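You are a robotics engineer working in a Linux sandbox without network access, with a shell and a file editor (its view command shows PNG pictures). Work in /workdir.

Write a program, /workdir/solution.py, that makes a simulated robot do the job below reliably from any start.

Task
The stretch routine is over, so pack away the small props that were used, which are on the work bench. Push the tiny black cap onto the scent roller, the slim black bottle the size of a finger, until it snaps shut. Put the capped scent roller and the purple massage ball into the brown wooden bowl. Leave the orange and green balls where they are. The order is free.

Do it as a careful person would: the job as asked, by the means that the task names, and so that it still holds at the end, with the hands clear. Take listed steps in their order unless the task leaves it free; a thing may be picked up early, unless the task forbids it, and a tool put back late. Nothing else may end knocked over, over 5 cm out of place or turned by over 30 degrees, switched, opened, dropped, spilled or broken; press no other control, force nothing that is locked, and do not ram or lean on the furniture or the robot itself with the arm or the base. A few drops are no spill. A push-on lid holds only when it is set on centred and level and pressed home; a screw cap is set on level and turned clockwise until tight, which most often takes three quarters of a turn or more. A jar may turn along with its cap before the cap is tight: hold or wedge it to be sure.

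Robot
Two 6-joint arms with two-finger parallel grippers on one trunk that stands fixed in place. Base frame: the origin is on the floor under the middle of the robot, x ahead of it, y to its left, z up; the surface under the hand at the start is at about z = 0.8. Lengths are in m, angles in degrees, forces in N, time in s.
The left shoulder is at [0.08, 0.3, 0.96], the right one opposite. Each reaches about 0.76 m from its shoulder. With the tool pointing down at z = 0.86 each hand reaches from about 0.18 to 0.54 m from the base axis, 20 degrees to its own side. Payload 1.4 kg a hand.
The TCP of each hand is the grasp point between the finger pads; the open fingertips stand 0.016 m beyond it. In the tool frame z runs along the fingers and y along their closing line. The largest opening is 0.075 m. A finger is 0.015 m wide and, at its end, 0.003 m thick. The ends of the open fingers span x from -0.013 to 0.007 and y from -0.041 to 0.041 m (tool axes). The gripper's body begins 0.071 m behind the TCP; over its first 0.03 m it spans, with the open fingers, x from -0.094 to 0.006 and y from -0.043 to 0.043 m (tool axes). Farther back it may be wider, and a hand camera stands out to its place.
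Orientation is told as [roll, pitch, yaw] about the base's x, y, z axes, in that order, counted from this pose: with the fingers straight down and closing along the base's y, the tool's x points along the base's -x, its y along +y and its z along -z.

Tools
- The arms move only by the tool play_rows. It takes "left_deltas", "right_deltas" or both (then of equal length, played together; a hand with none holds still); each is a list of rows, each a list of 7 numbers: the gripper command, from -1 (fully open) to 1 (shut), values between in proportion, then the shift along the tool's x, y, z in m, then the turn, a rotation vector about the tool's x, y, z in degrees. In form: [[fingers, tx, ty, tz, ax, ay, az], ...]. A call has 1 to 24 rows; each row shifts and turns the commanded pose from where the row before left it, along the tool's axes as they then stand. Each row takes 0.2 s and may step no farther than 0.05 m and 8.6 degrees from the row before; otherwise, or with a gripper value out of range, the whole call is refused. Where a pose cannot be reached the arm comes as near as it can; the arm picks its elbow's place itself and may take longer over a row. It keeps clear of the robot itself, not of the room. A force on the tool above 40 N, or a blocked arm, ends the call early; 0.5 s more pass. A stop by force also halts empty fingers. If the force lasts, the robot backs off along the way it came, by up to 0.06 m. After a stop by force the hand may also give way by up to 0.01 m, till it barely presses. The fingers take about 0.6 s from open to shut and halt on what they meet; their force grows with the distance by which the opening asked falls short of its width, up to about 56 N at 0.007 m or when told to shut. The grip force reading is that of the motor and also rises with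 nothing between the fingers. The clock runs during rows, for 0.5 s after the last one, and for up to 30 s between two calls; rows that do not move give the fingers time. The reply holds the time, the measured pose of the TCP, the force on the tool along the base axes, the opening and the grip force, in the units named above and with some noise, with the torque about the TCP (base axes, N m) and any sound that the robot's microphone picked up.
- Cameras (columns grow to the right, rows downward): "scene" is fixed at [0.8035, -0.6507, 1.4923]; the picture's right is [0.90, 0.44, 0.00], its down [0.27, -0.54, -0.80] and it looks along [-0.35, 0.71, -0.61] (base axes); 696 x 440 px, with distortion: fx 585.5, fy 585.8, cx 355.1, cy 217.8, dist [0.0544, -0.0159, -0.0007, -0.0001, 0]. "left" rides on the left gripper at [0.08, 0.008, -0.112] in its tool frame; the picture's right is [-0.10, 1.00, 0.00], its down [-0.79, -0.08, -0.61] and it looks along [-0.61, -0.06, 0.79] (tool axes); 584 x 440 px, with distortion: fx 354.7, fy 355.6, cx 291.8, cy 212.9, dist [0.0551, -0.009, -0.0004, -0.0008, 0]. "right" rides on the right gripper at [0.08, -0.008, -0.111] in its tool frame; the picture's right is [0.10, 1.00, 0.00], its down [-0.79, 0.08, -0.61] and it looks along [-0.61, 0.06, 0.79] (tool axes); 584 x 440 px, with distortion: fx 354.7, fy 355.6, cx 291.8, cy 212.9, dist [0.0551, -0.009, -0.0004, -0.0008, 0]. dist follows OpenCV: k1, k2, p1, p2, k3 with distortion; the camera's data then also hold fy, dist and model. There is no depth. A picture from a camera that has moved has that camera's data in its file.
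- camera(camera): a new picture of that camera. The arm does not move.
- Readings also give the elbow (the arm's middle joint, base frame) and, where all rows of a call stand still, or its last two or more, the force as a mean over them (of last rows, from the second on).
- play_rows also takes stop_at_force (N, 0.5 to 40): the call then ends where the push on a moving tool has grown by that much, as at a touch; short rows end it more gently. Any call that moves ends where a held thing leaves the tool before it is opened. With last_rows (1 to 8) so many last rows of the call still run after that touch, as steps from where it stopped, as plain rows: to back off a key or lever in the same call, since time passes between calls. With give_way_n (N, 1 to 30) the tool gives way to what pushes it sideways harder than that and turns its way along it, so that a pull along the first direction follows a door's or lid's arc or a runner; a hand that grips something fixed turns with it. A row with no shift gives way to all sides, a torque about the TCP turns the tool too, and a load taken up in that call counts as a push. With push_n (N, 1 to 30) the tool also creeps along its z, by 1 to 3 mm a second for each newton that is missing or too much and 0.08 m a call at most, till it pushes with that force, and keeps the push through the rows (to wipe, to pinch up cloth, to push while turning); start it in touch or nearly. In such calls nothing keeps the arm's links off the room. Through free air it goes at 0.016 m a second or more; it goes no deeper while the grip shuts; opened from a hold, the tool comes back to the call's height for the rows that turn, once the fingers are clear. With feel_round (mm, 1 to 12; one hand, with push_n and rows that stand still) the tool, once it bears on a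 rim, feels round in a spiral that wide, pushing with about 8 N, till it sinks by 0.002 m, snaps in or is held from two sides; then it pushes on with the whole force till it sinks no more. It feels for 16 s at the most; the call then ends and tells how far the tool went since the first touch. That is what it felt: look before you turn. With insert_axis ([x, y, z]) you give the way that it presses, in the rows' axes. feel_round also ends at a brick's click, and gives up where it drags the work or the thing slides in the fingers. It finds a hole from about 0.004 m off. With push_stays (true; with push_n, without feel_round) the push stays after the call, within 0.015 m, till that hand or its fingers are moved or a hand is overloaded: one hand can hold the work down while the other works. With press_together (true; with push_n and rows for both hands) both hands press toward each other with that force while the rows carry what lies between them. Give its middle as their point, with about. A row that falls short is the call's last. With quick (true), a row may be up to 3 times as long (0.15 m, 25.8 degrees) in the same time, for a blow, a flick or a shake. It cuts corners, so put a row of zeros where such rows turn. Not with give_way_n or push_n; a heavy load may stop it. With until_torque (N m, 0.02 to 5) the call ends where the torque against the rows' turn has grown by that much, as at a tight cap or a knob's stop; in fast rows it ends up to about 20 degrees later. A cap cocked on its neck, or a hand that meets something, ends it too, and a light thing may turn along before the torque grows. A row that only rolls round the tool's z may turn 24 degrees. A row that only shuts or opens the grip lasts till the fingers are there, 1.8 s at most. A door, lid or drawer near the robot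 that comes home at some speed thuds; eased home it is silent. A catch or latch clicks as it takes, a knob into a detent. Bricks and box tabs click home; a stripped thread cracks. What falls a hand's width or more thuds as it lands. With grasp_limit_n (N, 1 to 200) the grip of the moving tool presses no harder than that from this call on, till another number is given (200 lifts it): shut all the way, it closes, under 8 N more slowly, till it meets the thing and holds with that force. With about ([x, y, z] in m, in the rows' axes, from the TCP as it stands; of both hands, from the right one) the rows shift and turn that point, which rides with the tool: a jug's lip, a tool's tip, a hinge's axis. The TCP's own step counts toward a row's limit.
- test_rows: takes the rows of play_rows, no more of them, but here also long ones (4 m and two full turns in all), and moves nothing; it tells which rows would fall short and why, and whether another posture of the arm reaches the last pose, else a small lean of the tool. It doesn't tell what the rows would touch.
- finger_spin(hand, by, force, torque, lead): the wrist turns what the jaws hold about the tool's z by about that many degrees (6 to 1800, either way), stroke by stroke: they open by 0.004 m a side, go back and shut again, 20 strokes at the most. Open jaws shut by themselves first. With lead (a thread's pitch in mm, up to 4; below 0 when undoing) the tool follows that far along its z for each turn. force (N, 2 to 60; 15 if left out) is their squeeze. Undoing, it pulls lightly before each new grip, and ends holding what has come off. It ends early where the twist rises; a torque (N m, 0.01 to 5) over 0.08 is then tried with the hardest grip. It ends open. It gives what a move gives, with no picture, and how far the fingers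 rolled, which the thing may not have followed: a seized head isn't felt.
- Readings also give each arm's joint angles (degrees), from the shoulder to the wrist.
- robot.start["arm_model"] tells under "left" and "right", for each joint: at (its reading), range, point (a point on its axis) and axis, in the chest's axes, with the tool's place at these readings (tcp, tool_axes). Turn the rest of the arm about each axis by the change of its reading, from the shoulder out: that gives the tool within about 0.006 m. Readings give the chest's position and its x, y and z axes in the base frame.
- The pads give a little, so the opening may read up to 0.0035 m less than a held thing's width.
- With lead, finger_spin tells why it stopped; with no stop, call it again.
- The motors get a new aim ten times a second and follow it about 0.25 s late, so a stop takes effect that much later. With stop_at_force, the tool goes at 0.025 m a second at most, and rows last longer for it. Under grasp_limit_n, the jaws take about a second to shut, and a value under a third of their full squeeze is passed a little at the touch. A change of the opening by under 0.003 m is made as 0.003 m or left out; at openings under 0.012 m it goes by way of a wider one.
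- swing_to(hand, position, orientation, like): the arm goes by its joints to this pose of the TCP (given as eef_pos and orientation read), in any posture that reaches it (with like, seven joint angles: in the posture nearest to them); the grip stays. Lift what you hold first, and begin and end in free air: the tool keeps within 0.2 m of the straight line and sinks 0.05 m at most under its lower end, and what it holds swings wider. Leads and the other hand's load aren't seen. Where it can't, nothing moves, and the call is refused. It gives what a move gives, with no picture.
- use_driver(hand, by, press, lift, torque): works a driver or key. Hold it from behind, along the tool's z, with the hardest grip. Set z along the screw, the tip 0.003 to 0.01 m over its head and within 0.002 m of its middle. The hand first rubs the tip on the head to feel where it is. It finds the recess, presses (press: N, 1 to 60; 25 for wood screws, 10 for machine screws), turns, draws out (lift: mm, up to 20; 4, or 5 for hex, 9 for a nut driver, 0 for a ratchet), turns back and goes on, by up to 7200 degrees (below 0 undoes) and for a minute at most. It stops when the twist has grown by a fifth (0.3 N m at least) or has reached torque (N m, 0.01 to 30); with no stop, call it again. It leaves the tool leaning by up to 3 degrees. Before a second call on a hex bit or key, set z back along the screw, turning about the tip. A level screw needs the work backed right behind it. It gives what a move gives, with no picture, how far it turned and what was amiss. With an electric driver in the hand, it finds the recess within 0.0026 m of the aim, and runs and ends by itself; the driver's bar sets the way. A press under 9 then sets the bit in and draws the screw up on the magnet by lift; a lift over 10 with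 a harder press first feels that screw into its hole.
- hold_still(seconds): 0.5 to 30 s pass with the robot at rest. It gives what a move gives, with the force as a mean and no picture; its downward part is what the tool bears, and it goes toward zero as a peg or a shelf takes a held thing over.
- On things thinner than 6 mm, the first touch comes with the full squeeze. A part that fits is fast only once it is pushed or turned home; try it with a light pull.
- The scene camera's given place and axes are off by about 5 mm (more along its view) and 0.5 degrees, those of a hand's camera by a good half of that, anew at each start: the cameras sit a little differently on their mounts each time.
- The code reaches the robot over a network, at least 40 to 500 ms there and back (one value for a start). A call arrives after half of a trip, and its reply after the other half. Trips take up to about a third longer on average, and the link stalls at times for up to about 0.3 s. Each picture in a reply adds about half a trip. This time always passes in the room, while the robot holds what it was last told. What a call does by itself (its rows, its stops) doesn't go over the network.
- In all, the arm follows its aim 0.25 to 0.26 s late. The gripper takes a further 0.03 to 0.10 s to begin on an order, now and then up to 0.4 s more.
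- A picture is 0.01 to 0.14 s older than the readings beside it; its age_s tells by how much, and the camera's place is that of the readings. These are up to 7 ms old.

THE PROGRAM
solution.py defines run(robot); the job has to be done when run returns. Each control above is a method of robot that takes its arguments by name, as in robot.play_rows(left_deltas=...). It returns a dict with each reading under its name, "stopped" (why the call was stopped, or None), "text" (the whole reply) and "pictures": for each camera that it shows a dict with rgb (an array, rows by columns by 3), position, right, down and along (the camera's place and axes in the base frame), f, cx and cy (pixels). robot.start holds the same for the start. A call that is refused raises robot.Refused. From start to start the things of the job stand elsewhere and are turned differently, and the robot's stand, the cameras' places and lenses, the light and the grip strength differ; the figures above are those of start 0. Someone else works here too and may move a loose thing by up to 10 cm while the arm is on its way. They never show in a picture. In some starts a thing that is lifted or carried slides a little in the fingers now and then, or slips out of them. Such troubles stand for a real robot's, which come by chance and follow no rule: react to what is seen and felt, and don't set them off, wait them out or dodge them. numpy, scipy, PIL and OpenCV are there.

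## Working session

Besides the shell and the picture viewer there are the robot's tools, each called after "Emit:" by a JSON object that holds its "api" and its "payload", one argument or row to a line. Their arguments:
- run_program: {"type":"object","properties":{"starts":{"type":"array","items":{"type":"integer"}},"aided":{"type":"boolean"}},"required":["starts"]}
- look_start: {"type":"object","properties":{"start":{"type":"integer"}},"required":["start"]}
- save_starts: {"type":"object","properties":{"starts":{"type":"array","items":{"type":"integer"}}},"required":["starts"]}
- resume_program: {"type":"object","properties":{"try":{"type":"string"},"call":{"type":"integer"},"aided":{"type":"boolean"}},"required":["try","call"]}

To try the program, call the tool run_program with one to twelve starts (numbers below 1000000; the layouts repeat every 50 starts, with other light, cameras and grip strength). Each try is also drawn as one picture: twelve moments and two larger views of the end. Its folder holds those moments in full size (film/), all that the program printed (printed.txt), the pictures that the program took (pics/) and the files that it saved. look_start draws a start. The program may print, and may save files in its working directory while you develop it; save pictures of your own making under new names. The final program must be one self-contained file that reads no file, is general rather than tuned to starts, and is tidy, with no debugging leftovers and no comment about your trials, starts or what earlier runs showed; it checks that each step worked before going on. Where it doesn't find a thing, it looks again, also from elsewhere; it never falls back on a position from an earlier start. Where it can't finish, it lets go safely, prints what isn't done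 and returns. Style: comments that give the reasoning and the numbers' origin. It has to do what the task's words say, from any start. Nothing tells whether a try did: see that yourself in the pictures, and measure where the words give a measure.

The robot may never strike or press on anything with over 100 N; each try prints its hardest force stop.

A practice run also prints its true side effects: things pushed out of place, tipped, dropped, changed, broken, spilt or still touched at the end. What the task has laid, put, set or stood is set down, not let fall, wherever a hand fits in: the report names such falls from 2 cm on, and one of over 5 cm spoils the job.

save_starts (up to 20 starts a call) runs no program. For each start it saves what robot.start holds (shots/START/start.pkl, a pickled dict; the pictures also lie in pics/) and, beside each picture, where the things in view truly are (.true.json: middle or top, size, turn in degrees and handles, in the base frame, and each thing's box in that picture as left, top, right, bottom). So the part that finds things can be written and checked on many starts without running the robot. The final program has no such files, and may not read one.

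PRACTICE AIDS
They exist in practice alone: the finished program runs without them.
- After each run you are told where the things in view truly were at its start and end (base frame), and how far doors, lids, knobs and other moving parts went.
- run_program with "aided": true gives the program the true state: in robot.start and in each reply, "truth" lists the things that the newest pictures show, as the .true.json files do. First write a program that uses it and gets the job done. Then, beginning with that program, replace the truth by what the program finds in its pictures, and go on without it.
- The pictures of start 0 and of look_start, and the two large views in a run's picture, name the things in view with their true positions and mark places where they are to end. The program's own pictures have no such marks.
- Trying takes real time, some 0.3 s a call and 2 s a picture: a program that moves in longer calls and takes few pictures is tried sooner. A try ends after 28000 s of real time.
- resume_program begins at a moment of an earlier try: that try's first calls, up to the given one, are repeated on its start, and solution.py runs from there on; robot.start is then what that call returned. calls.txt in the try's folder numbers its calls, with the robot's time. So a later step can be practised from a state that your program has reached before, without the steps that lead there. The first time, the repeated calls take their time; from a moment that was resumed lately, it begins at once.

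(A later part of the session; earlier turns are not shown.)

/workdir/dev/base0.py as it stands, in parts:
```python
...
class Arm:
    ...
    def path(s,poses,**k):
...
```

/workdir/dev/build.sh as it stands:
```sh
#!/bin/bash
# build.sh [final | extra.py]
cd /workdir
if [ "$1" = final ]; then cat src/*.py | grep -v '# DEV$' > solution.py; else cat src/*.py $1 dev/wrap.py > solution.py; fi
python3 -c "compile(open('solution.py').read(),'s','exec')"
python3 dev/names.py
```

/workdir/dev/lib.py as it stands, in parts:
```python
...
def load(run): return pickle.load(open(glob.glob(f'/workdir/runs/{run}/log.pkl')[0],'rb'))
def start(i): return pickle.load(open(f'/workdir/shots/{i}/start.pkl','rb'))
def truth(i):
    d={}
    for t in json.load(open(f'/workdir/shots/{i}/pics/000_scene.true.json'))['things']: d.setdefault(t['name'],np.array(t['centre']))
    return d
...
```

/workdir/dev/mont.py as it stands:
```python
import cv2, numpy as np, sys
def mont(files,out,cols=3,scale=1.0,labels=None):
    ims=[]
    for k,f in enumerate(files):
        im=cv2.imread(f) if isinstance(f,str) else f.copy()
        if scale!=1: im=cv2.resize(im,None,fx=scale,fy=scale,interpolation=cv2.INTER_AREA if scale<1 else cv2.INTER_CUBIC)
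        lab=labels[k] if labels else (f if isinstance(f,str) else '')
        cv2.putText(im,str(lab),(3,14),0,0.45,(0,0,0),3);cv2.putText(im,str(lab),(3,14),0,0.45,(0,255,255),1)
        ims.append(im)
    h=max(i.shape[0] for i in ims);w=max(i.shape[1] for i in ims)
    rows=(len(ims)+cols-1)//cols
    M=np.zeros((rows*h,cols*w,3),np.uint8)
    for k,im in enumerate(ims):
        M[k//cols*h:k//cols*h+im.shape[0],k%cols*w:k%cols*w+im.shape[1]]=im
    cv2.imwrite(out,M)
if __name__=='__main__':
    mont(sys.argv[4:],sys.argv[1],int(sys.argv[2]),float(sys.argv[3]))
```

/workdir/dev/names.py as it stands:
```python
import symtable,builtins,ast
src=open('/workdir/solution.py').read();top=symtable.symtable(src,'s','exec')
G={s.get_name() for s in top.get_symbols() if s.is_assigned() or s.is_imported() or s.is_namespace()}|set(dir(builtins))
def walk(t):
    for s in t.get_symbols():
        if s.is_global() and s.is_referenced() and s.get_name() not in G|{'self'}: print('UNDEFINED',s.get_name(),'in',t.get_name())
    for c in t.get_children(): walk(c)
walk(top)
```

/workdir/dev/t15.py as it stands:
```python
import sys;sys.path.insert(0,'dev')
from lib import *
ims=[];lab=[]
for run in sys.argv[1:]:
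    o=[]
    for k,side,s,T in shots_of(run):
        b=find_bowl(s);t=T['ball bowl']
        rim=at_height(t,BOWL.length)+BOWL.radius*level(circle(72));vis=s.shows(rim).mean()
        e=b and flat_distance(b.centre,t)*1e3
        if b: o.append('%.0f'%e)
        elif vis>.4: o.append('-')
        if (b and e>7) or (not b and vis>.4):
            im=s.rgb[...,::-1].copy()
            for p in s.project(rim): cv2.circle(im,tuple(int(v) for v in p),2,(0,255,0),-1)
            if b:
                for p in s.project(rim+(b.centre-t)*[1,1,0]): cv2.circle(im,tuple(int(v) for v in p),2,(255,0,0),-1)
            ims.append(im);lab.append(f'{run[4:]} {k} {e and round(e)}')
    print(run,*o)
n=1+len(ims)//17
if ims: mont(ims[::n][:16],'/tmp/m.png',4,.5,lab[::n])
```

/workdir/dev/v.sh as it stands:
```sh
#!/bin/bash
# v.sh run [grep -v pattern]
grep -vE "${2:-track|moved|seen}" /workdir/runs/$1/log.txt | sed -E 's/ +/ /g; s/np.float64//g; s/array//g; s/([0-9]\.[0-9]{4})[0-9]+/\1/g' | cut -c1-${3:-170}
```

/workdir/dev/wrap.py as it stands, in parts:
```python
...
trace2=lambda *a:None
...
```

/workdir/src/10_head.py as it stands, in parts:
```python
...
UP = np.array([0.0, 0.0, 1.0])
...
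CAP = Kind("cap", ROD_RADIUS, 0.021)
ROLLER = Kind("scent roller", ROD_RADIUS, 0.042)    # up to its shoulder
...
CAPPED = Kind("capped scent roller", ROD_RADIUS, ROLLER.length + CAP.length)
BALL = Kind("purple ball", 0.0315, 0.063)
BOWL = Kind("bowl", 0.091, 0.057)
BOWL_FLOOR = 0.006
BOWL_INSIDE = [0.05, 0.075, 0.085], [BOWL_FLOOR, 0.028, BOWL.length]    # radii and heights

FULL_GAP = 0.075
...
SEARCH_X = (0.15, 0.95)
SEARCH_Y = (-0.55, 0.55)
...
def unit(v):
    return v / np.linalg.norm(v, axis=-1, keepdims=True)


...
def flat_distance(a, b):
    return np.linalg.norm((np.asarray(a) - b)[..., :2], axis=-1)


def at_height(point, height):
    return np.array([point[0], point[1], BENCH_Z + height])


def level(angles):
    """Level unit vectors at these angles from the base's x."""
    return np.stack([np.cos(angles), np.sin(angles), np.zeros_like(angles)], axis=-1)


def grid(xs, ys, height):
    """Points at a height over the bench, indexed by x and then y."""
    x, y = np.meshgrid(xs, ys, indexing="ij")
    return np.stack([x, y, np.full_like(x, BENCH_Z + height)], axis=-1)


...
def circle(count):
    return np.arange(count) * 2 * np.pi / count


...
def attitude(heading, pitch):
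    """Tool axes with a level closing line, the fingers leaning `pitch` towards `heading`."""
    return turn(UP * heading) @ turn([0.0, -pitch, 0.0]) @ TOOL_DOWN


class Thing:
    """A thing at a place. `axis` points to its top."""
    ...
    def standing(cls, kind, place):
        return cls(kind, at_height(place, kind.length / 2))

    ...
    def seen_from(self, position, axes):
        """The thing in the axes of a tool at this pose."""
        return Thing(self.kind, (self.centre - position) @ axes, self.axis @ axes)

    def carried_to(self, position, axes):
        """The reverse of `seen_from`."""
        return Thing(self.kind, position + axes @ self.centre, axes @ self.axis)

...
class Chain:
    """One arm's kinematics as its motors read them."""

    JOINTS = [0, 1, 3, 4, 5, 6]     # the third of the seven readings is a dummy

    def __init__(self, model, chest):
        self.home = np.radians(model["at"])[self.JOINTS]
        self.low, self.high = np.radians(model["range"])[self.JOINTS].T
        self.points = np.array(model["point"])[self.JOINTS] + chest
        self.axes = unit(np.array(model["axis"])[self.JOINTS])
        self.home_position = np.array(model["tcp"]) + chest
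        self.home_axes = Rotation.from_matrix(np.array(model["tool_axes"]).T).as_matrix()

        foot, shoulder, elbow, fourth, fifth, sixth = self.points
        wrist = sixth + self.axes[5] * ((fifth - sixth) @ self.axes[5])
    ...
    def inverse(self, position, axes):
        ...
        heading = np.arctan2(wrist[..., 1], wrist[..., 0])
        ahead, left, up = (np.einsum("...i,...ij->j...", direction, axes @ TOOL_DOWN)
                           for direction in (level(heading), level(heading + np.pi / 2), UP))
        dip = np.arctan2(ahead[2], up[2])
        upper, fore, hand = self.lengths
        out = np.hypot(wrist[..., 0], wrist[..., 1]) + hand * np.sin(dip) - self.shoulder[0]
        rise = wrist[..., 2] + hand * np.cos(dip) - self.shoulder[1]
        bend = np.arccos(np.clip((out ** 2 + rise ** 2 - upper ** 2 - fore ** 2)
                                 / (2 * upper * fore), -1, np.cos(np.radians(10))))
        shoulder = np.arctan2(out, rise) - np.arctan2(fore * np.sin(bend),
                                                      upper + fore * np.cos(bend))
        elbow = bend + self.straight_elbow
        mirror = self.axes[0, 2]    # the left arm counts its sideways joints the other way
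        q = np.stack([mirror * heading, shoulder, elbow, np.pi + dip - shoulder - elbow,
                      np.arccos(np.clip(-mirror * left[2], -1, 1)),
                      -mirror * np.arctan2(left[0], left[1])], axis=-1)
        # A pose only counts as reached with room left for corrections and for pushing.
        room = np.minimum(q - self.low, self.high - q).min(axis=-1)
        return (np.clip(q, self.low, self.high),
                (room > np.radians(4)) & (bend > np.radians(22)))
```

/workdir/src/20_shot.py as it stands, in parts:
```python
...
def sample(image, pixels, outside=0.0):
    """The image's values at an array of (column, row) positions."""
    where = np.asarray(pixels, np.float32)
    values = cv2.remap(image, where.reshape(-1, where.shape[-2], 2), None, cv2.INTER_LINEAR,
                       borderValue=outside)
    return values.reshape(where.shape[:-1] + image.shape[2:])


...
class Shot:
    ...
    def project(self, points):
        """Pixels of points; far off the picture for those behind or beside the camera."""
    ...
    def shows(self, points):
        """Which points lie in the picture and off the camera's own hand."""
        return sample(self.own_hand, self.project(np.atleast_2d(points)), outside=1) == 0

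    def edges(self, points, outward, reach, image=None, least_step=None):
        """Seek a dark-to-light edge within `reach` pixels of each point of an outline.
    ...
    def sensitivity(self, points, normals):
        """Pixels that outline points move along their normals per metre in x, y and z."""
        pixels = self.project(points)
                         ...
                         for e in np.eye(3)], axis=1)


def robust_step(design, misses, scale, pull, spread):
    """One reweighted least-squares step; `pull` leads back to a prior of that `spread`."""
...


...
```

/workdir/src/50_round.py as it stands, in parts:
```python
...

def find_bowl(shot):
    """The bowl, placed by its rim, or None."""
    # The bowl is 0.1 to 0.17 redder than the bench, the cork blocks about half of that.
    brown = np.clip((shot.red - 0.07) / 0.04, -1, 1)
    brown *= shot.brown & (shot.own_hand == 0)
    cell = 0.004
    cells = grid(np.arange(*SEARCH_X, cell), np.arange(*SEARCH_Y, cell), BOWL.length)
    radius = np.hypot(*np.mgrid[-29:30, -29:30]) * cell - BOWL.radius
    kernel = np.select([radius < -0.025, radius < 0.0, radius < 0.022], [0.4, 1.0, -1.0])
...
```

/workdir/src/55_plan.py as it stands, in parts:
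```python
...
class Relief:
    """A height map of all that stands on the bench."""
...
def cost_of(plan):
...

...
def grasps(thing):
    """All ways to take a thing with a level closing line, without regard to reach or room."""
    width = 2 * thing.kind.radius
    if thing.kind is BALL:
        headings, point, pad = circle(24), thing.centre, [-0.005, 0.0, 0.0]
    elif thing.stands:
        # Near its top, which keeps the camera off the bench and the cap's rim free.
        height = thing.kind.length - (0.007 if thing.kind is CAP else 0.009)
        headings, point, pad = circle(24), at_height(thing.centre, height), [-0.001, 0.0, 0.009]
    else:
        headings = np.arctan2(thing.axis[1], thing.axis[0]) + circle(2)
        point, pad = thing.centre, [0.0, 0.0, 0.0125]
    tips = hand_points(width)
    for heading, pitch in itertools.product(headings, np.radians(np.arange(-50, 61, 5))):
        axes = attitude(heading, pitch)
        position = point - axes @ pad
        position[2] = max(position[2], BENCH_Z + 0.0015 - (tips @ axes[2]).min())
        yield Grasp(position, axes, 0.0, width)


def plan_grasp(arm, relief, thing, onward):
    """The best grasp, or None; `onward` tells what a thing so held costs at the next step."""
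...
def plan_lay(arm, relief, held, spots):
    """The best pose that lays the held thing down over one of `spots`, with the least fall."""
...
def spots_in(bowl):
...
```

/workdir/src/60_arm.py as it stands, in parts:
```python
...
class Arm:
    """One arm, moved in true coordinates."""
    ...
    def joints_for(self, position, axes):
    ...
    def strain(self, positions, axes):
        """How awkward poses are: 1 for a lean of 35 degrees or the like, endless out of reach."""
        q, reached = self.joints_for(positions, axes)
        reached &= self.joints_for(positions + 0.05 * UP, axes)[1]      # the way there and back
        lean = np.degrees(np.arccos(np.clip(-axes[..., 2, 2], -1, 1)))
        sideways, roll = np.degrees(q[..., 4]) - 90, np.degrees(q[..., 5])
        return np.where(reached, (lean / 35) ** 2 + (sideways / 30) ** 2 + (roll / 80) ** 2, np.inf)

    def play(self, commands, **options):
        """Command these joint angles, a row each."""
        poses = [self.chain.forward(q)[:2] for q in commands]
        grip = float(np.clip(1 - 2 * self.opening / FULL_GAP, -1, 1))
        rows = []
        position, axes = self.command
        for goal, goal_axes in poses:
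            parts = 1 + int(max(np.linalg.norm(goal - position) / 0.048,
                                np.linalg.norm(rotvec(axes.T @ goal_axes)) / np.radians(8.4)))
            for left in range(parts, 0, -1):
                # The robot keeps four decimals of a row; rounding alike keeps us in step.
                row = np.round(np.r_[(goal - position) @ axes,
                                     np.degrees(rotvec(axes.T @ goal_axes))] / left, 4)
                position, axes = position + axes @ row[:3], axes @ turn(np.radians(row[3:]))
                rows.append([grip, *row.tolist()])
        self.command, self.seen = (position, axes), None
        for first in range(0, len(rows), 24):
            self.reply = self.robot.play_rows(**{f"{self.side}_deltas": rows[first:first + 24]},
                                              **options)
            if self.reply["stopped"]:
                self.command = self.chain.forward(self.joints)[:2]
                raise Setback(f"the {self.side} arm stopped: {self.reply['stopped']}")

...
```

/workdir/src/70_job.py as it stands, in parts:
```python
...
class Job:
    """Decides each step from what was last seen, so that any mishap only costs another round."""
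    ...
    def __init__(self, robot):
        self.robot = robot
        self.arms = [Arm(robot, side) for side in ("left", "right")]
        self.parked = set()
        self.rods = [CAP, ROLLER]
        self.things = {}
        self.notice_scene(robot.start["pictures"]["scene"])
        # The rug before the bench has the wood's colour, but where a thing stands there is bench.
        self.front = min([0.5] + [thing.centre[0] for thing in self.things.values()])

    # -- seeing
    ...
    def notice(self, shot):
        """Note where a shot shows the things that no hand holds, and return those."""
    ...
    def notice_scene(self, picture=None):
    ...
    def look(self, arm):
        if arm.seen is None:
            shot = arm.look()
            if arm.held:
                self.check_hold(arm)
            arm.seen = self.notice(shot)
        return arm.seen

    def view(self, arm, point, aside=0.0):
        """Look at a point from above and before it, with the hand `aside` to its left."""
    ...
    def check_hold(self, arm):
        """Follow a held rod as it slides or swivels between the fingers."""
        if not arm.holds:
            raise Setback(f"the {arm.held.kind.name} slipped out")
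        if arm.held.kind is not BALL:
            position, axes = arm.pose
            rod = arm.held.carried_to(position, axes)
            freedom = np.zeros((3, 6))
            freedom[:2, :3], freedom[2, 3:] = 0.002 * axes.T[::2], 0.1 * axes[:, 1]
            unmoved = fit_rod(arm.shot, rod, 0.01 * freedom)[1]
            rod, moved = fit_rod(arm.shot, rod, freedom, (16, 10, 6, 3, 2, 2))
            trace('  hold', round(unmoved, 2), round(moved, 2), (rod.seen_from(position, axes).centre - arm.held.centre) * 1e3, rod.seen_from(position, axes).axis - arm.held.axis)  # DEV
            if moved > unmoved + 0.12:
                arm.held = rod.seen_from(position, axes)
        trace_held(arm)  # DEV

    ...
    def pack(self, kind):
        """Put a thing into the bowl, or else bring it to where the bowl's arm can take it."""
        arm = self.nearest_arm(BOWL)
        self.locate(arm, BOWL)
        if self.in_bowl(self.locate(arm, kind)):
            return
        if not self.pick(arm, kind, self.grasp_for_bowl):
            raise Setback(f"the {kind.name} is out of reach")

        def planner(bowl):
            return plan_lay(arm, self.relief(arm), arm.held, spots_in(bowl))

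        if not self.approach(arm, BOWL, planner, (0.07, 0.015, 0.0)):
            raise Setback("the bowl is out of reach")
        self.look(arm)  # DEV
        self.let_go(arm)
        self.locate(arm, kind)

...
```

View /tmp/m.png

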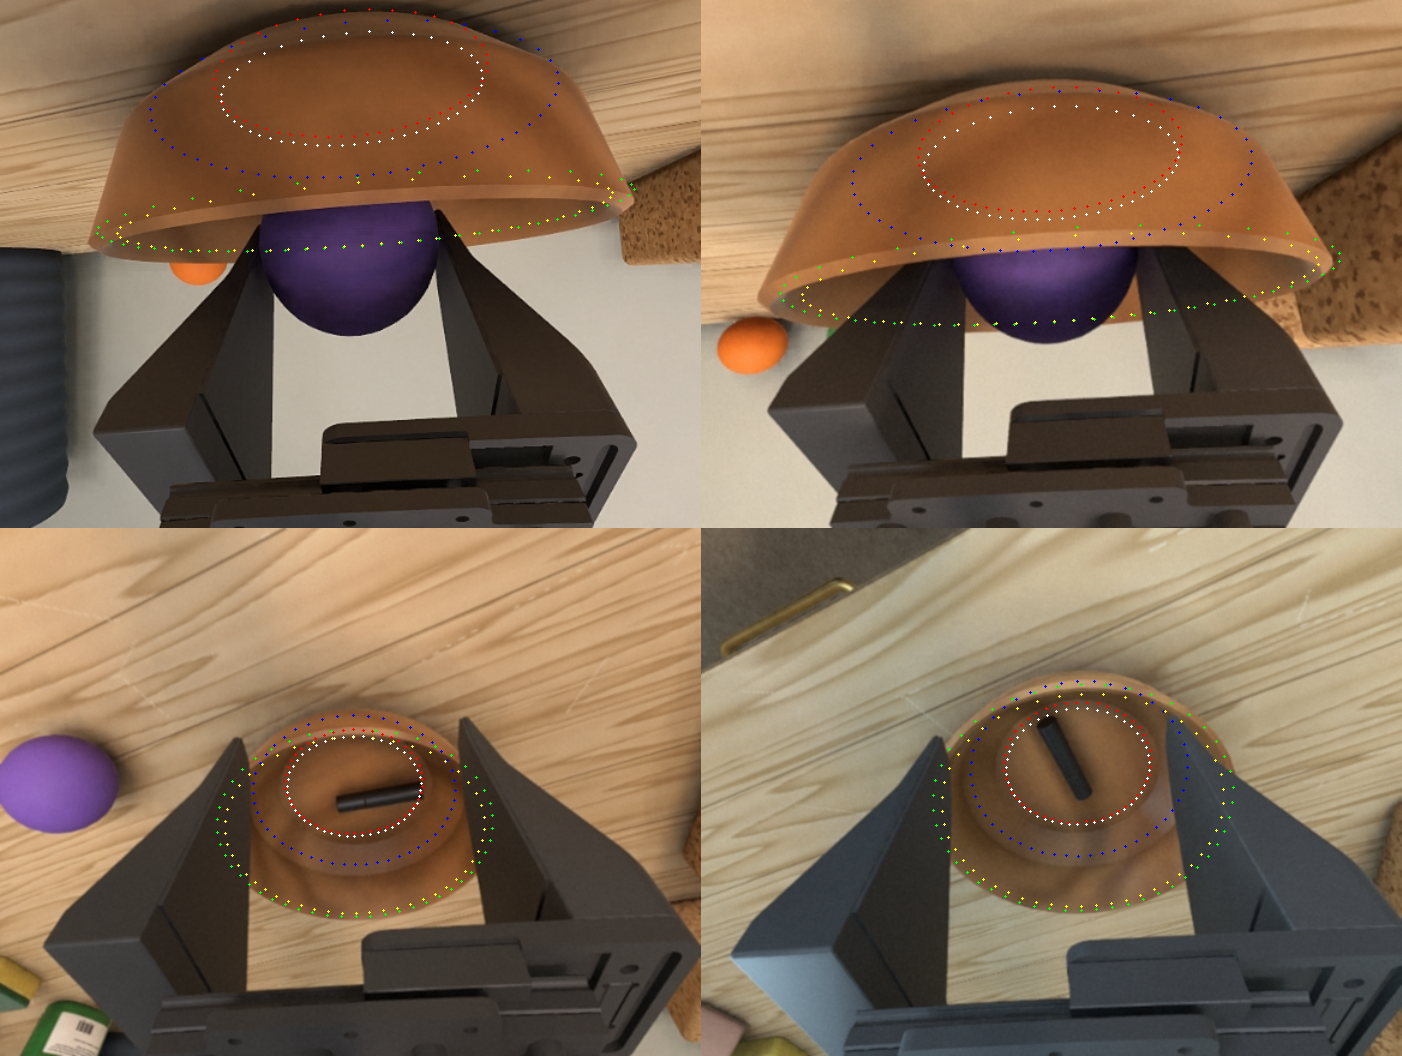

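```bash
cd /workdir && python3 - <<'E'
p='src/10_head.py';s=open(p).read()
s=s.replace('''BOWL_INSIDE = [0.05, 0.075, 0.085], [BOWL_FLOOR, 0.028, BOWL.length]    # radii and heights
''','''BOWL_INSIDE = [0.053, 0.073, 0.085], [BOWL_FLOOR, 0.022, BOWL.length]   # radii and heights
BOWL_OUTSIDE = [0.054, 0.077, BOWL.radius], [0.0, 0.018, BOWL.length]
''')
s=s.replace('''-1, np.cos(np.radians(10))))''','''-1, np.cos(self.LEAST_BEND)))''')
s=s.replace('''(room > np.radians(4)) & (bend > np.radians(22)))''','''(room > np.radians(4)) & (bend > 1.01 * self.LEAST_BEND))''')
s=s.replace('''is a dummy
''','''is a dummy
    # With a straighter elbow, the joints' friction reads as a force that stops the arm.
    LEAST_BEND = np.radians(20)
''')
open(p,'w').write(s)
p='src/60_arm.py';s=open(p).read()
a=s.index('        q, reached = self.joints_for(positions, axes)');b=s.index('    def play(')
s=s[:a]+'''        q, reached = self.joints_for(positions, axes)
        lifted, can_lift = self.joints_for(positions + 0.05 * UP - 0.01 * axes[..., 2], axes)
        lean = np.degrees(np.arccos(np.clip(-axes[..., 2, 2], -1, 1)))
        sideways, roll = np.degrees(q[..., 4]) - 90, np.degrees(q[..., 5])
        bend = np.degrees(np.minimum(q, lifted)[..., 2] - self.chain.straight_elbow)
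        costs = ((lean / 35) ** 2 + (sideways / 30) ** 2 + (roll / 80) ** 2
                 + (np.maximum(40 - bend, 0) / 10) ** 2)
        return np.where(reached & can_lift, costs, np.inf)

'''+s[b:]
open(p,'w').write(s)
p='src/50_round.py';s=open(p).read()
a=s.index('def find_bowl')
s=s[:a]+'''def bowl_outline(shot, foot):
    """Points on the bowl's silhouette and the outward directions there."""
    radial = np.tile(level(circle(72)), (3, 1))
    radii, heights = np.repeat(BOWL_OUTSIDE, 72, axis=1)[..., None]
    points = foot + radii * radial + heights * UP
    hull = cv2.convexHull(shot.project(points).astype(np.float32), returnPoints=False)[:, 0]
    points = points[hull]
    outward = unit(np.cross(np.cross(UP, radial[hull]), points - shot.origin))
    away = points - at_height(foot, BOWL.length / 2)
    return points, outward * np.sign((outward * away).sum(axis=1))[:, None]


def find_bowl(shot):
    """The bowl, placed by its outline, or None."""
    # The bowl is 0.1 to 0.17 redder than the bench, the cork blocks about half of that.
    brown = np.clip((shot.red - 0.08) / 0.05, -1, 1)
    brown *= shot.brown & (shot.own_hand == 0)
    cell = 0.004
    cells = grid(np.arange(*SEARCH_X, cell), np.arange(*SEARCH_Y, cell), BOWL.length)
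    radius = np.hypot(*np.mgrid[-29:30, -29:30]) * cell - BOWL.radius
    kernel = np.select([radius < -0.025, radius < 0.0, radius < 0.022], [0.4, 1.0, -1.0])
    scores = cv2.filter2D(sample(brown, shot.project(cells)), -1, kernel / np.abs(kernel).sum(),
                          borderType=cv2.BORDER_CONSTANT)
    rim = cells.reshape(-1, 3)[scores.argmax()]
    # From less than 15 degrees over the rim, the outline tells little of its distance.
    if scores.max() < 0.1 or unit(shot.origin - rim)[2] < np.sin(np.radians(15)):
        return None
    foot = at_height(rim, 0.0)
    for slack in (0.02, 0.02, 0.012, 0.006, 0.004, 0.003):
        points, outward = bowl_outline(shot, foot)
        reach = 2 + int(slack * shot.focal / np.linalg.norm(foot - shot.origin))
        normals, misses, found = shot.edges(points, outward, reach, -brown, 0.15)
        shown = shot.shows(points)
        found &= shown
        design = shot.sensitivity(points, normals)[found, :2]
        foot[:2] += robust_step(design, misses[found], reach / 2, 0.0, [0.01] * 2)
    # The pink timer is as red as the bowl, but it is less yellow than the bench.
    inside = shot.project(cells[flat_distance(cells, foot) < BOWL.radius - 0.005])
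    yellow = sample(shot.yellow, inside)[sample(brown, inside) > 0]
    trace2('bowl', scores.max(), found.sum(), shown.sum(), foot)  # DEV
    if found.sum() < max(24, 0.6 * shown.sum()) or not (yellow > 0.05).sum() > 0.3 * len(yellow):
        return None
    return Thing.standing(BOWL, foot)


'''
open(p,'w').write(s)
E
cat > dev/t4.py <<'E'
import sys;sys.path.insert(0,'dev')
from lib import *
N={CAP:'roller cap',ROLLER:'scent roller',BALL:'massage ball',BOWL:'ball bowl'}
E={k:[] for k in N}
for i in range(40):
    class R: start=start(i)
    j=Job(R);T=truth(i)
    for k in N:
        E[k].append('?' if N[k] not in T else '%.0f'%(flat_distance(j.things[k].centre,T[N[k]])*1e3) if k in j.things else '-')
for k in N: print(k.name,*E[k])
E
sed -i 's/elif vis>.4: o/elif vis>.4 and unit(s.origin-t-.03*UP)[2]>.27: o/; s/(not b and vis>.4)/(not b and vis>.4 and unit(s.origin-t-.03*UP)[2]>.27)/' dev/t15.py
python3 dev/t4.py & python3 dev/t15.py 012_start{9,11,23,2,4}; wait
```

```text
012_start9 3 1 5 7 7 4 4 4 4 3 4 2
012_start11 3 3 1 2 3 3 3 1 2
012_start23 9 8 9 5 3 2 1 1 1 2 2 3 2 1 2
012_start2 5 4 4 5 6 5 4 5 3 1 4 1 4 4 5 4 2 4 2 4 4 - 4 1 4 0 4 4 5 4 5 4 1 4 1 4 - 4 1 4 1 4
012_start4 5 4 3 1 2 3 3 4 4 1 1 1 1 3
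cap 7 - 450 14 13 9 9 2 5 10 3 3 11 - 8 6 7 5 6 6 - 7 4 11 6 6 4 1 11 11 6 3 - 7 19 6 8 14 7 5
scent roller 6 8 12 14 14 7 9 1 3 9 4 3 13 9 8 6 7 4 8 6 17 5 3 10 6 5 5 3 11 11 7 3 5 6 18 7 6 13 7 5
purple ball 15 5 16 17 13 6 2 4 11 7 9 6 15 16 2 4 6 4 10 10 18 9 7 10 9 14 7 2 6 10 3 3 2 9 23 5 13 20 11 3
bowl 8 11 20 10 3 9 13 5 3 9 3 4 8 9 11 7 13 11 17 4 17 7 3 5 4 4 3 6 8 9 6 3 5 8 21 11 5 12 4 9
```

```bash
cd /workdir && python3 - <<'E'
p='src/70_job.py';s=open(p).read()
s=s.replace('''            if moved > unmoved + 0.12:
                arm.held = rod.seen_from(position, axes)
''','')
s=s.replace("(0.07, 0.015, 0.0)","(0.06, 0.0)")
s=s.replace('''        self.notice_scene(robot.start["pictures"]["scene"])
        # The rug before the bench has the wood's colour, but where a thing stands there is bench.
        self.front = min([0.5] + [thing.centre[0] for thing in self.things.values()])
''','''        self.front = 0.5    # the bench surely reaches this near to the robot
        self.notice_scene(robot.start["pictures"]["scene"])
''')
s=s.replace('''            arm.seen = self.notice(shot)
''','''            arm.seen = self.notice(shot)
            # The rug before the bench has the wood's colour, but under a thing there is bench.
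            self.front = min([self.front] + [thing.centre[0] for thing in arm.seen.values()])
''')
open(p,'w').write(s)
p='src/55_plan.py';s=open(p).read()
s=s.replace("thing.centre, [-0.005, 0.0, 0.0]","thing.centre, [-0.003, 0.0, 0.004]")
open(p,'w').write(s)
E
cat dev/t9.py; dev/build.sh
```

```text
from lib import *
import lib
class R: pass
def desc(arm,p):
    if p is None or not np.isfinite(p.cost): return 'NONE'
    q=np.degrees(arm.joints_for(p.position,p.axes)[0]);return 'c%.1f l%d s%d r%d'%(p.cost,np.degrees(np.arccos(-p.axes[2,2]))+.5,q[4]-90,q[5])
for i in range(40):
    t=time.time();r=R();r.start=start(i);A=Arm(r,'right');L=Arm(r,'left');T=truth(i)
    cap,rol,ball,bowl=[Thing.standing(k,T[n]) for k,n in ((CAP,'roller cap'),(ROLLER,'scent roller'),(BALL,'massage ball'),(BOWL,'ball bowl'))]
    r1=Relief([rol,ball,bowl],[A.shot]);r2=Relief([ball,bowl],[A.shot])
    g=plan_grasp(A,r1,cap,lambda h:2*plan_stand(A,r2,h,[rol.top]).cost)
    s='cap '+desc(A,g)+(' -> '+desc(A,plan_stand(A,r2,cap.seen_from(g.position,g.axes),[rol.top])) if g else '')
    falls=[];lib.trace=lambda *a:falls.append(a[1])
    ax=attitude(0,np.radians(55));c=Thing.standing(CAPPED,[.5,0]);h=c.seen_from(at_height(c.centre,.054)-ax@[-.001,0,.009],ax)
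    p=plan_lay(L,r2,h,spots_in(bowl));s+=' | lay '+desc(L,p)
    c=h.carried_to(p.position,p.axes);c=Thing(CAPPED,at_height(c.centre,.013),unit(c.axis*[1,1,0]))
    g=plan_grasp(L,Relief([bowl],[L.shot]),ball,lambda h:0);s+=' | ball '+desc(L,g)
    p=plan_lay(L,Relief([bowl,c],[]),Thing(BALL,[-.005,0,0]),spots_in(bowl));s+=' -> '+desc(L,p)
    print(i,s,(np.array(falls,float)*1e3).round(),'%.2f %.0fs'%(flat_distance(bowl.centre,L.base),time.time()-t))
```

```bash
cd /workdir && cat > dev/t9.py <<'E'
from lib import *
import lib
class R: pass
def desc(arm,p):
    if p is None: return 'NONE'
    q=np.degrees(arm.joints_for(p.position,p.axes)[0]);return 'c%.0f l%d b%d'%(p.cost,np.degrees(np.arccos(-p.axes[2,2]))+.5,q[2]-13.8)
for i in range(40):
    r=R();r.start=start(i);A=Arm(r,'right');L=Arm(r,'left');T=truth(i)
    cap,rol,ball,bowl=[Thing.standing(k,T[n]) for k,n in ((CAP,'roller cap'),(ROLLER,'scent roller'),(BALL,'massage ball'),(BOWL,'ball bowl'))]
    r2=Relief([ball,bowl],[A.shot])
    g=plan_grasp(A,Relief([cap,ball,bowl],[A.shot]),rol,lambda h:0);s='rol %.2f '%flat_distance(rol.centre,A.base)+desc(A,g);bad=cost_of(g)>5
    falls=[];lib.trace=lambda *a:falls.append(a[1])
    ax=attitude(0,np.radians(55));c=Thing.standing(CAPPED,[.5,0]);h=c.seen_from(at_height(c.centre,.054)-ax@[-.001,0,.009],ax)
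    p=plan_lay(L,r2,h,spots_in(bowl));s+=' | lay '+desc(L,p)
    if p: c=h.carried_to(p.position,p.axes);c=Thing(CAPPED,at_height(c.centre,.013),unit(c.axis*[1,1,0]))
    g=plan_grasp(L,Relief([bowl],[L.shot]),ball,lambda h:0);s+=' | ball '+desc(L,g)
    p=plan_lay(L,Relief([bowl,c],[]),Thing(BALL,[-.003,0,0.004]),spots_in(bowl));s+=' -> '+desc(L,p)
    falls=(np.array(falls,float)*1e3).round()
    if bad or 'NONE' in s or cost_of(g)>5 or falls.max()>15: print(i,s,falls,'%.2f'%flat_distance(bowl.centre,L.base))
E
cd dev && python3 t9.py
```

```text
5 rol 0.72 c7 l60 b21 | lay c14 l60 b39 | ball c1 l30 b48 -> c8 l60 b36 [22. 15.] 0.72
8 rol 0.62 c1 l40 b43 | lay c7 l30 b47 | ball c0 l5 b53 -> c3 l50 b57 [16.  0.] 0.61
18 rol 0.68 c3 l55 b42 | lay c11 l50 b40 | ball c0 l0 b51 -> c5 l60 b34 [19.  0.] 0.69
24 rol 0.57 c1 l30 b47 | lay c18 l60 b28 | ball c1 l30 b48 -> c18 l60 b24 [25. 23.] 0.76
31 rol 0.57 c1 l30 b46 | lay c7 l30 b47 | ball c0 l5 b52 -> c3 l50 b57 [16.  0.] 0.61
39 rol 0.64 c2 l45 b41 | lay c7 l30 b45 | ball c7 l60 b26 -> c3 l50 b56 [16.  0.] 0.61
```

Emit:
{"api": "run_program", "payload": {
  "starts": [5,24,39,32,1,18],
  "aided": true
}}

```text
start 5: the program ran to its end; ended at 473 s after 287 calls; force stops 0; side effects: ball bowl was pushed out of place; picture: runs/013_start5/film.png
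truly, at the start (base frame, m): scent roller middle [0.743, -0.074, 0.824], turned 49.0 degrees; massage ball middle [0.489, -0.067, 0.831], turned -92.0 degrees; ball bowl middle [0.754, 0.123, 0.828], turned -90.0 degrees; roller cap middle [0.5, -0.17, 0.81], turned 0.0 degrees; add key middle [0.631, -0.355, 0.859], slid to -0.0 (shut 0.0, open 0.002); hold timer middle [0.625, -0.395, 0.829], turned -90.0 degrees; start key middle [0.631, -0.395, 0.859], slid to -0.0 (shut 0.0, open 0.002); clear key middle [0.631, -0.435, 0.859], slid to -0.0 (shut 0.0, open 0.002); strap ring middle [0.597, -0.495, 0.802], turned 0.0 degrees; sponge middle [0.725, -0.375, 0.816]; yoga block middle [0.715, 0.435, 0.838], turned -9.0 degrees; mat spray trigger middle [0.81, -0.369, 0.98], turned to -0.0 degrees (shut 0.0, open 20.0)
truly, at the end (base frame, m): scent roller middle [0.504, 0.187, 0.827], turned 84.0 degrees; massage ball middle [0.489, -0.067, 0.831], turned -92.0 degrees; ball bowl middle [0.55, 0.169, 0.828], turned -98.0 degrees; roller cap middle [0.483, 0.193, 0.846], turned 51.0 degrees; strap ring middle [0.597, -0.495, 0.802], turned 0.0 degrees; clear key middle [0.631, -0.435, 0.859], slid to -0.0 (shut 0.0, open 0.002); start key middle [0.631, -0.395, 0.859], slid to -0.0 (shut 0.0, open 0.002); hold timer middle [0.625, -0.395, 0.829], turned -90.0 degrees; add key middle [0.631, -0.355, 0.859], slid to -0.0 (shut 0.0, open 0.002); sponge middle [0.725, -0.375, 0.816]
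truly, parts that move: add key slides from 0 (shut) to 2 (open) mm: -0 at the start, -0 to -0 on the way, -0 at the end; start key slides from 0 (shut) to 2 (open) mm: -0 at the start, -0 to -0 on the way, -0 at the end; clear key slides from 0 (shut) to 2 (open) mm: -0 at the start, -0 to -0 on the way, -0 at the end; mat spray trigger turns from 0 (shut) to 20 (open) degrees: -0 at the start, -0 to -0 on the way, -0 at the end; middle bench drawer slides from 0 (shut) to 360 (open) mm: 0 at the start, 0 to 0 on the way, 0 at the end
Starting afresh, as the scent roller is out of reach.
Starting afresh, as the bowl was not where it had seemed to be.
Starting afresh, as the capped scent roller is nowhere to be seen.
Starting afresh, as the capped scent roller is nowhere to be seen.
Starting afresh, as the capped scent roller is nowhere to be seen.
Starting afresh, as the capped scent roller is nowhere to be seen.

start 24: the program ran to its end; ended at 830 s after 384 calls; force stops 0; side effects: none; picture: runs/013_start24/film.png
truly, at the start (base frame, m): scent roller middle [0.618, -0.211, 0.824], turned -8.0 degrees; massage ball middle [0.532, -0.012, 0.831], turned 174.0 degrees; ball bowl middle [0.792, 0.096, 0.828], turned -2.0 degrees; roller cap middle [0.5, -0.22, 0.81], turned 0.0 degrees; add key middle [0.631, -0.405, 0.859], slid to -0.0 (shut 0.0, open 0.002); hold timer middle [0.625, -0.445, 0.829], turned -90.0 degrees; start key middle [0.631, -0.445, 0.859], slid to -0.0 (shut 0.0, open 0.002); clear key middle [0.631, -0.485, 0.859], slid to -0.0 (shut 0.0, open 0.002); strap ring middle [0.597, -0.545, 0.802], turned 0.0 degrees; yoga block middle [0.715, 0.385, 0.838], turned -9.0 degrees; sponge middle [0.725, -0.425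, 0.816]; mat spray trigger middle [0.81, -0.419, 0.98], turned to -0.0 degrees (shut 0.0, open 20.0)
truly, at the end (base frame, m): scent roller middle [0.788, 0.078, 0.813], turned 48.0 degrees; massage ball middle [0.532, -0.012, 0.831], turned 174.0 degrees; ball bowl middle [0.786, 0.098, 0.828], turned -3.0 degrees; start key middle [0.631, -0.445, 0.859], slid to -0.0 (shut 0.0, open 0.002); add key middle [0.631, -0.405, 0.859], slid to -0.0 (shut 0.0, open 0.002); hold timer middle [0.625, -0.445, 0.829], turned -90.0 degrees; clear key middle [0.631, -0.485, 0.859], slid to -0.0 (shut 0.0, open 0.002); strap ring middle [0.597, -0.545, 0.802], turned 0.0 degrees; yoga block middle [0.715, 0.385, 0.838], turned -9.0 degrees; sponge middle [0.725, -0.425, 0.816]
truly, parts that move: add key slides from 0 (shut) to 2 (open) mm: -0 at the start, -0 to -0 on the way, -0 at the end; start key slides from 0 (shut) to 2 (open) mm: -0 at the start, -0 to -0 on the way, -0 at the end; clear key slides from 0 (shut) to 2 (open) mm: -0 at the start, -0 to -0 on the way, -0 at the end; mat spray trigger turns from 0 (shut) to 20 (open) degrees: -0 at the start, -0 to -0 on the way, -0 at the end; middle bench drawer slides from 0 (shut) to 360 (open) mm: 0 at the start, 0 to 0 on the way, 0 at the end
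Starting afresh, as the bowl was not where it had seemed to be.
Starting afresh, as the bowl was not where it had seemed to be.
Starting afresh, as the bowl was not where it had seemed to be.
Starting afresh, as the bowl was not where it had seemed to be.
Starting afresh, as the bowl was not where it had seemed to be.
Starting afresh, as the bowl was not where it had seemed to be.

start 39: the program ran to its end; ended at 250 s after 117 calls; force stops 0; side effects: none; picture: runs/013_start39/film.png
truly, at the start (base frame, m): scent roller middle [0.695, -0.221, 0.824], turned 100.0 degrees; massage ball middle [0.677, -0.045, 0.831], turned 79.0 degrees; ball bowl middle [0.649, 0.131, 0.828], turned -13.0 degrees; roller cap middle [0.5, -0.22, 0.81], turned 0.0 degrees; hold timer middle [0.625, -0.445, 0.829], turned -90.0 degrees; strap ring middle [0.597, -0.545, 0.802], turned 0.0 degrees; yoga block middle [0.715, 0.385, 0.838], turned -9.0 degrees
truly, at the end (base frame, m): scent roller middle [0.67, 0.099, 0.813], turned -31.0 degrees; massage ball middle [0.651, 0.137, 0.837], turned 90.0 degrees; ball bowl middle [0.649, 0.135, 0.828], turned -15.0 degrees; hold timer middle [0.625, -0.445, 0.829], turned -90.0 degrees; clear key middle [0.631, -0.485, 0.859], slid to -0.0 (shut 0.0, open 0.002); strap ring middle [0.597, -0.545, 0.802], turned 0.0 degrees; yoga block middle [0.715, 0.385, 0.838], turned -9.0 degrees; sponge middle [0.725, -0.425, 0.816]
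truly, parts that move: add key slides from 0 (shut) to 2 (open) mm: -0 at the start, -0 to -0 on the way, -0 at the end; mat spray trigger turns from 0 (shut) to 20 (open) degrees: -0 at the start, -0 to -0 on the way, -0 at the end; middle bench drawer slides from 0 (shut) to 360 (open) mm: 0 at the start, 0 to 0 on the way, 0 at the end; start key slides from 0 (shut) to 2 (open) mm: -0 at the start, -0 to -0 on the way, -0 at the end; clear key slides from 0 (shut) to 2 (open) mm: -0 at the start, -0 to -0 on the way, -0 at the end

start 32: the program ran to its end; ended at 554 s after 262 calls; force stops 0; side effects: none; picture: runs/013_start32/film.png
truly, at the start (base frame, m): scent roller middle [0.653, -0.244, 0.824], turned -98.0 degrees; massage ball middle [0.428, -0.16, 0.831], turned -114.0 degrees; ball bowl middle [0.571, 0.107, 0.828], turned 18.0 degrees; roller cap middle [0.45, -0.22, 0.81], turned 0.0 degrees; add key middle [0.581, -0.405, 0.859], slid to -0.0 (shut 0.0, open 0.002); start key middle [0.581, -0.445, 0.859], slid to -0.0 (shut 0.0, open 0.002); hold timer middle [0.575, -0.445, 0.829], turned -90.0 degrees; clear key middle [0.581, -0.485, 0.859], slid to -0.0 (shut 0.0, open 0.002); yoga block middle [0.665, 0.385, 0.838], turned -9.0 degrees; strap ring middle [0.547, -0.545, 0.802], turned 0.0 degrees; sponge middle [0.675, -0.425, 0.816]; middle bench drawer middle [0.5, -0.05, 0.668], slid to 0.0 (shut 0.0, open 0.36); mat spray trigger middle [0.76, -0.419, 0.98], turned to -0.0 degrees (shut 0.0, open 20.0); mat spray middle [0.79, -0.415, 0.912], turned 8.0 degrees
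truly, at the end (base frame, m): scent roller middle [0.43, -0.032, 0.824], turned -68.0 degrees; massage ball middle [0.428, -0.16, 0.831], turned -114.0 degrees; ball bowl middle [0.571, 0.107, 0.828], turned 18.0 degrees; start key middle [0.581, -0.445, 0.859], slid to -0.0 (shut 0.0, open 0.002); add key middle [0.581, -0.405, 0.859], slid to -0.0 (shut 0.0, open 0.002); hold timer middle [0.575, -0.445, 0.829], turned -90.0 degrees; clear key middle [0.581, -0.485, 0.859], slid to -0.0 (shut 0.0, open 0.002); strap ring middle [0.547, -0.545, 0.802], turned 0.0 degrees; yoga block middle [0.665, 0.385, 0.838], turned -9.0 degrees; sponge middle [0.675, -0.425, 0.816]; roller cap middle [0.43, -0.032, 0.853], turned 90.0 degrees
truly, parts that move: add key slides from 0 (shut) to 2 (open) mm: -0 at the start, -0 to -0 on the way, -0 at the end; start key slides from 0 (shut) to 2 (open) mm: -0 at the start, -0 to -0 on the way, -0 at the end; clear key slides from 0 (shut) to 2 (open) mm: -0 at the start, -0 to -0 on the way, -0 at the end; middle bench drawer slides from 0 (shut) to 360 (open) mm: 0 at the start, 0 to 0 on the way, 0 at the end; mat spray trigger turns from 0 (shut) to 20 (open) degrees: -0 at the start, -0 to -0 on the way, -0 at the end; left bench drawer slides from 0 (shut) to 360 (open) mm: 0 at the start, 0 to 0 on the way, 0 at the end
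Starting afresh, as the cap is nowhere to be seen.
Starting afresh, as the cap is nowhere to be seen.
Starting afresh, as the cap is nowhere to be seen.
Starting afresh, as the cap is nowhere to be seen.
Starting afresh, as the cap is nowhere to be seen.
Starting afresh, as the cap is nowhere to be seen.

start 1: the program ran to its end; ended at 226 s after 136 calls; force stops 0; side effects: none; picture: runs/013_start1/film.png
truly, at the start (base frame, m): scent roller middle [0.64, -0.18, 0.824], turned 42.0 degrees; massage ball middle [0.53, 0.038, 0.831], turned 42.0 degrees; ball bowl middle [0.5, 0.186, 0.828], turned 0.0 degrees; roller cap middle [0.4, -0.22, 0.81], turned 0.0 degrees; add key middle [0.531, -0.405, 0.859], slid to -0.0 (shut 0.0, open 0.002); start key middle [0.531, -0.445, 0.859], slid to -0.0 (shut 0.0, open 0.002); hold timer middle [0.525, -0.445, 0.829], turned -90.0 degrees; yoga block middle [0.615, 0.385, 0.838], turned -9.0 degrees; stretch strap middle [0.681, -0.599, 0.819], its own corners [[0.518, -0.565, 0.802], [0.711, -0.62, 0.801], [0.711, -0.62, 0.841], [0.518, -0.525, 0.802]], 21% lying open
truly, at the end (base frame, m): scent roller middle [0.491, 0.215, 0.813], turned 0.0 degrees; massage ball middle [0.534, 0.165, 0.837], turned 69.0 degrees; ball bowl middle [0.5, 0.186, 0.828], turned 0.0 degrees; start key middle [0.531, -0.445, 0.859], slid to -0.0 (shut 0.0, open 0.002); add key middle [0.531, -0.405, 0.859], slid to -0.0 (shut 0.0, open 0.002); clear key middle [0.531, -0.485, 0.859], slid to -0.0 (shut 0.0, open 0.002); hold timer middle [0.525, -0.445, 0.829], turned -90.0 degrees; strap ring middle [0.497, -0.545, 0.802], turned 0.0 degrees; yoga block middle [0.615, 0.385, 0.838], turned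 -9.0 degrees; roller cap middle [0.491, 0.186, 0.813], turned 0.0 degrees; sponge middle [0.625, -0.425, 0.816]; stretch strap middle [0.681, -0.599, 0.819], its own corners [[0.518, -0.565, 0.802], [0.711, -0.62, 0.801], [0.711, -0.62, 0.841], [0.518, -0.525, 0.802]], 21% lying open
truly, parts that move: add key slides from 0 (shut) to 2 (open) mm: -0 at the start, -0 to -0 on the way, -0 at the end; start key slides from 0 (shut) to 2 (open) mm: -0 at the start, -0 to -0 on the way, -0 at the end; clear key slides from 0 (shut) to 2 (open) mm: -0 at the start, -0 to -0 on the way, -0 at the end; mat spray trigger turns from 0 (shut) to 20 (open) degrees: -0 at the start, -0 to -0 on the way, -0 at the end

start 18: the program ran to its end; ended at 240 s after 138 calls; force stops 0; side effects: none; picture: runs/013_start18/film.png
truly, at the start (base frame, m): scent roller middle [0.669, -0.009, 0.824], turned 64.0 degrees; massage ball middle [0.44, 0.103, 0.831], turned 49.0 degrees; ball bowl middle [0.746, 0.225, 0.828], turned -118.0 degrees; strap ring middle [0.647, -0.395, 0.802], turned 0.0 degrees; hold timer middle [0.675, -0.295, 0.829], turned -90.0 degrees; roller cap middle [0.55, -0.07, 0.81], turned 0.0 degrees; middle bench drawer middle [0.6, 0.1, 0.668], slid to 0.0 (shut 0.0, open 0.36); yoga block middle [0.765, 0.535, 0.838], turned -9.0 degrees
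truly, at the end (base frame, m): scent roller middle [0.767, 0.227, 0.813], turned 156.0 degrees; massage ball middle [0.732, 0.224, 0.837], turned 73.0 degrees; ball bowl middle [0.726, 0.221, 0.828], turned -135.0 degrees; start key middle [0.681, -0.295, 0.859], slid to -0.0 (shut 0.0, open 0.002); hold timer middle [0.675, -0.295, 0.829], turned -90.0 degrees; add key middle [0.681, -0.255, 0.859], slid to -0.0 (shut 0.0, open 0.002)
truly, parts that move: middle bench drawer slides from 0 (shut) to 360 (open) mm: 0 at the start, 0 to 0 on the way, 0 at the end; add key slides from 0 (shut) to 2 (open) mm: -0 at the start, -0 to -0 on the way, -0 at the end; start key slides from 0 (shut) to 2 (open) mm: -0 at the start, -0 to -0 on the way, -0 at the end; clear key slides from 0 (shut) to 2 (open) mm: -0 at the start, -0 to -0 on the way, -0 at the end
```

```bash
cd /workdir; cat > dev/t17.py <<'E'
import sys;sys.path.insert(0,'dev')
from lib import *
for run in sys.argv[1:]:
    L=load(run);last=None;o=[]
    for k,c in enumerate(L):
        for t in c['r'].get('truth') or []:
            if t['name']=='ball bowl':
                if last is not None and (np.abs(np.array(t['centre'])-last).max()>.0011 or t['tilt']): o.append((k,((np.array(t['centre'])-last)*1e3).round().astype(int).tolist(),t['tilt']))
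                last=np.array(t['centre'])
    print(run,o[:8])
E
python3 dev/t17.py 013_start{5,24,39,18}; dev/v.sh 013_start18 "track| hold " 120 | grep -A9 "lay fall" | cut -c1-120;  dev/v.sh 013_start32 | grep -E "press|lifted|REPLY|SETB" | head -12
```

```text
013_start5 [(105, [-3, 0, 0], 0), (133, [-213, 50, 21], 24), (134, [0, 0, 0], 24), (135, [12, -4, -21], 0)]
013_start24 [(117, [-2, 1, 0], 0), (123, [-2, 1, 0], 0)]
013_start39 [(106, [0, 4, 0], 0)]
013_start18 [(116, [-22, 11, 0], 0), (120, [-20, 11, 0], 0), (122, [81, -43, 0], 0), (126, [10, -6, 0], 0), (128, [-70, 24, 0], 0)]
[88 140s] lay fall 0.0189 13.0627
[88 140s] approach left bowl (([735.12, 235.87, 849.55]), (13.0627))
[89 145s] moved [-1.8 1.6 -3.1] q [ 8. 65. 38. 29. 89. -58.] F 0.0
[90 145s] HELD true-est [ 3.6 1. -9.8] tilt 49 49 z [0.855, 0.898] gap 0.0129 tied True
[90 145s] seen bowl[748. 230.] e[2. 5.];
[91 149s] moved [1.6 0.4 4.1] q [ 8. 68. 45. 18. 89. -58.] F 1.2
[92 149s] HELD true-est [ 3.4 1.2 -9.6] tilt 49 49 z [0.805, 0.848] gap 0.0129 tied False
[92 149s] seen bowl[748. 230.] e[2. 5.];
[92 149s] HELD true-est [ 3.4 1.2 -9.6] tilt 49 49 z [0.805, 0.848] gap 0.0129 tied False
[94 154s] moved [ 0.4 0.3 -4.2] q [ 8. 66. 37. 26. 89. -58.] F -1.4
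--
[113 184s] lay fall 0.0008 5.2444
[113 184s] approach left bowl (([742.57, 231.16, 835.91]), (5.2444))
[114 188s] moved [ -8.2 1.1 -17.2] q [ 5. 62. 50. 12. 86. -0.] F -0.2
[115 188s] HELD true-est [-0.6 -1.4 -8.9] tilt 57 57 z [0.824, 0.92] gap 0.0592 tied False
[115 188s] seen
[115 188s] locate left bowl
[116 193s] moved [ 0.4 -0.1 -6.7] q [-3. 50. 43. 73. 87. -1.] F -0.1
[117 193s] HELD true-est [ -7. -1.3 -14. ] tilt 22 15 z [0.875, 0.961] gap 0.0592 tied True
[117 193s] seen bowl[723. 241.] e[-1. 5.]; capped LYING[770. 249.] e[12. -4.];
[117 193s] lay fall 0.0003 3.5336
[117 193s] approach left bowl (([720.95, 241.75, 835.84]), (3.5336))
[118 197s] moved [-5.8 1.5 -9.3] q [ 4. 65. 37. 31. 86. -0.] F -1.4
[119 197s] HELD true-est [ -1.1 -1.8 -18.2] tilt 49 48 z [0.822, 0.918] gap 0.0592 tied False
[119 197s] seen
[119 197s] locate left bowl
[120 201s] moved [-2.5 -0.5 -7.6] q [-4. 49. 45. 74. 87. -1.] F 0.2
[121 201s] HELD true-est [ -7.1 -1. -13.4] tilt 18 12 z [0.876, 0.959] gap 0.0592 tied True
[121 201s] seen bowl[703. 251.] e[-1. 4.];
[121 201s] lay fall 0.0003 2.6153
[121 201s] approach left bowl (([700.64, 252.17, 835.84]), (2.6153))
[122 206s] moved [-3.3 5.4 2.7] q [ 3. 55. 54. 22. 86. -1.] F 1.4
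[123 206s] HELD true-est [ 0.2 -3.4 -14.6] tilt 52 49 z [0.835, 0.931] gap 0.0592 tied True
[123 206s] seen
[123 206s] locate left bowl
[124 209s] moved [-0.3 -0.3 -3.6] q [-4. 49. 43. 77. 87. -1.] F -3.1
[125 209s] HELD true-est [ -7.7 -0.7 -13.5] tilt 14 11 z [0.885, 0.964] gap 0.0592 tied True
[125 209s] seen bowl[785. 209.] e[-0. 5.];
[125 209s] lay fall 0.0168 10.9371
[125 209s] approach left bowl (([747.65, 209.9 , 851.91]), (10.9371))
[126 215s] moved [ -5.4 0. -12.5] q [ 6. 65. 41. 17. 86. 0.] F -1.0
[127 215s] HELD true-est [ 0.9 -1.9 -17.7] tilt 55 58 z [0.836, 0.931] gap 0.0592 tied False
[127 215s] seen
[127 215s] locate left bowl
[128 219s] moved [-4.1 -0.2 -9.6] q [-1. 50. 44. 69. 87. -1.] F 0.1
[129 219s] HELD true-est [ -7.3 -1.4 -13.6] tilt 16 17 z [0.875, 0.956] gap 0.0592 tied True
[129 219s] seen bowl[725. 227.] e[-0. 5.];
[129 219s] lay fall 0.0003 3.9500
[129 219s] approach left bowl (([722.3 , 227.55, 835.84]), (3.9500))
[130 223s] moved [ -5. 0.6 -11.8] q [ 5. 67. 34. 32. 86. -0.] F -3.1
[131 223s] HELD true-est [ -3.4 -1.3 -20.4] tilt 35 48 z [0.818, 0.911] gap 0.0583 tied False
[131 223s] seen bowl[729. 223.] e[3. 2.];
[132 228s] moved [ 5.8 2.2 17. ] q [ 5. 68. 41. 20. 87. -0.] F 3.8
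[133 228s] HELD true-est [ -3.6 -2.1 -18.2] tilt 6 52 z [0.801, 0.871] gap 0.0583 tied False
[133 228s] seen
[133 228s] HELD true-est [ -3.6 -2.1 -18.2] tilt 6 52 z [0.801, 0.871] gap 0.0583 tied False
[135 233s] moved [-1.9 0.9 -2.2] q [ 5. 67. 34. 29. 86. -0.] F -0.3
[244 517s] press 4 4.27 [-0.29 0.49 -1.8 ] (0, [0.843, 0.864]) (0,)
[245 518s] press 8 8.04 [-0.09 0.19 -2.3 ] (0, [0.843, 0.864]) (0,)
[246 520s] press 12 10.58 [-0.59 0.59 -3.09] (0, [0.843, 0.864]) (0,)
[247 521s] press 16 13.54 [-0.59 -0.1 -3.5 ] (0, [0.843, 0.864]) (0,)
[248 522s] REPLY None ['heard: snap']
[248 522s] press 20 18.78 [-0.49 0.2 -5.01] (0, [0.842, 0.863]) (0,)
[252 528s] lifted 0.9714 0.6666 ('er cap', [0.427, -0.033, 0.864], 1, [0.853, 0.874]) ('roller', [0.427, -0.033, 0.835], 1, [0.811, 0.859])
```

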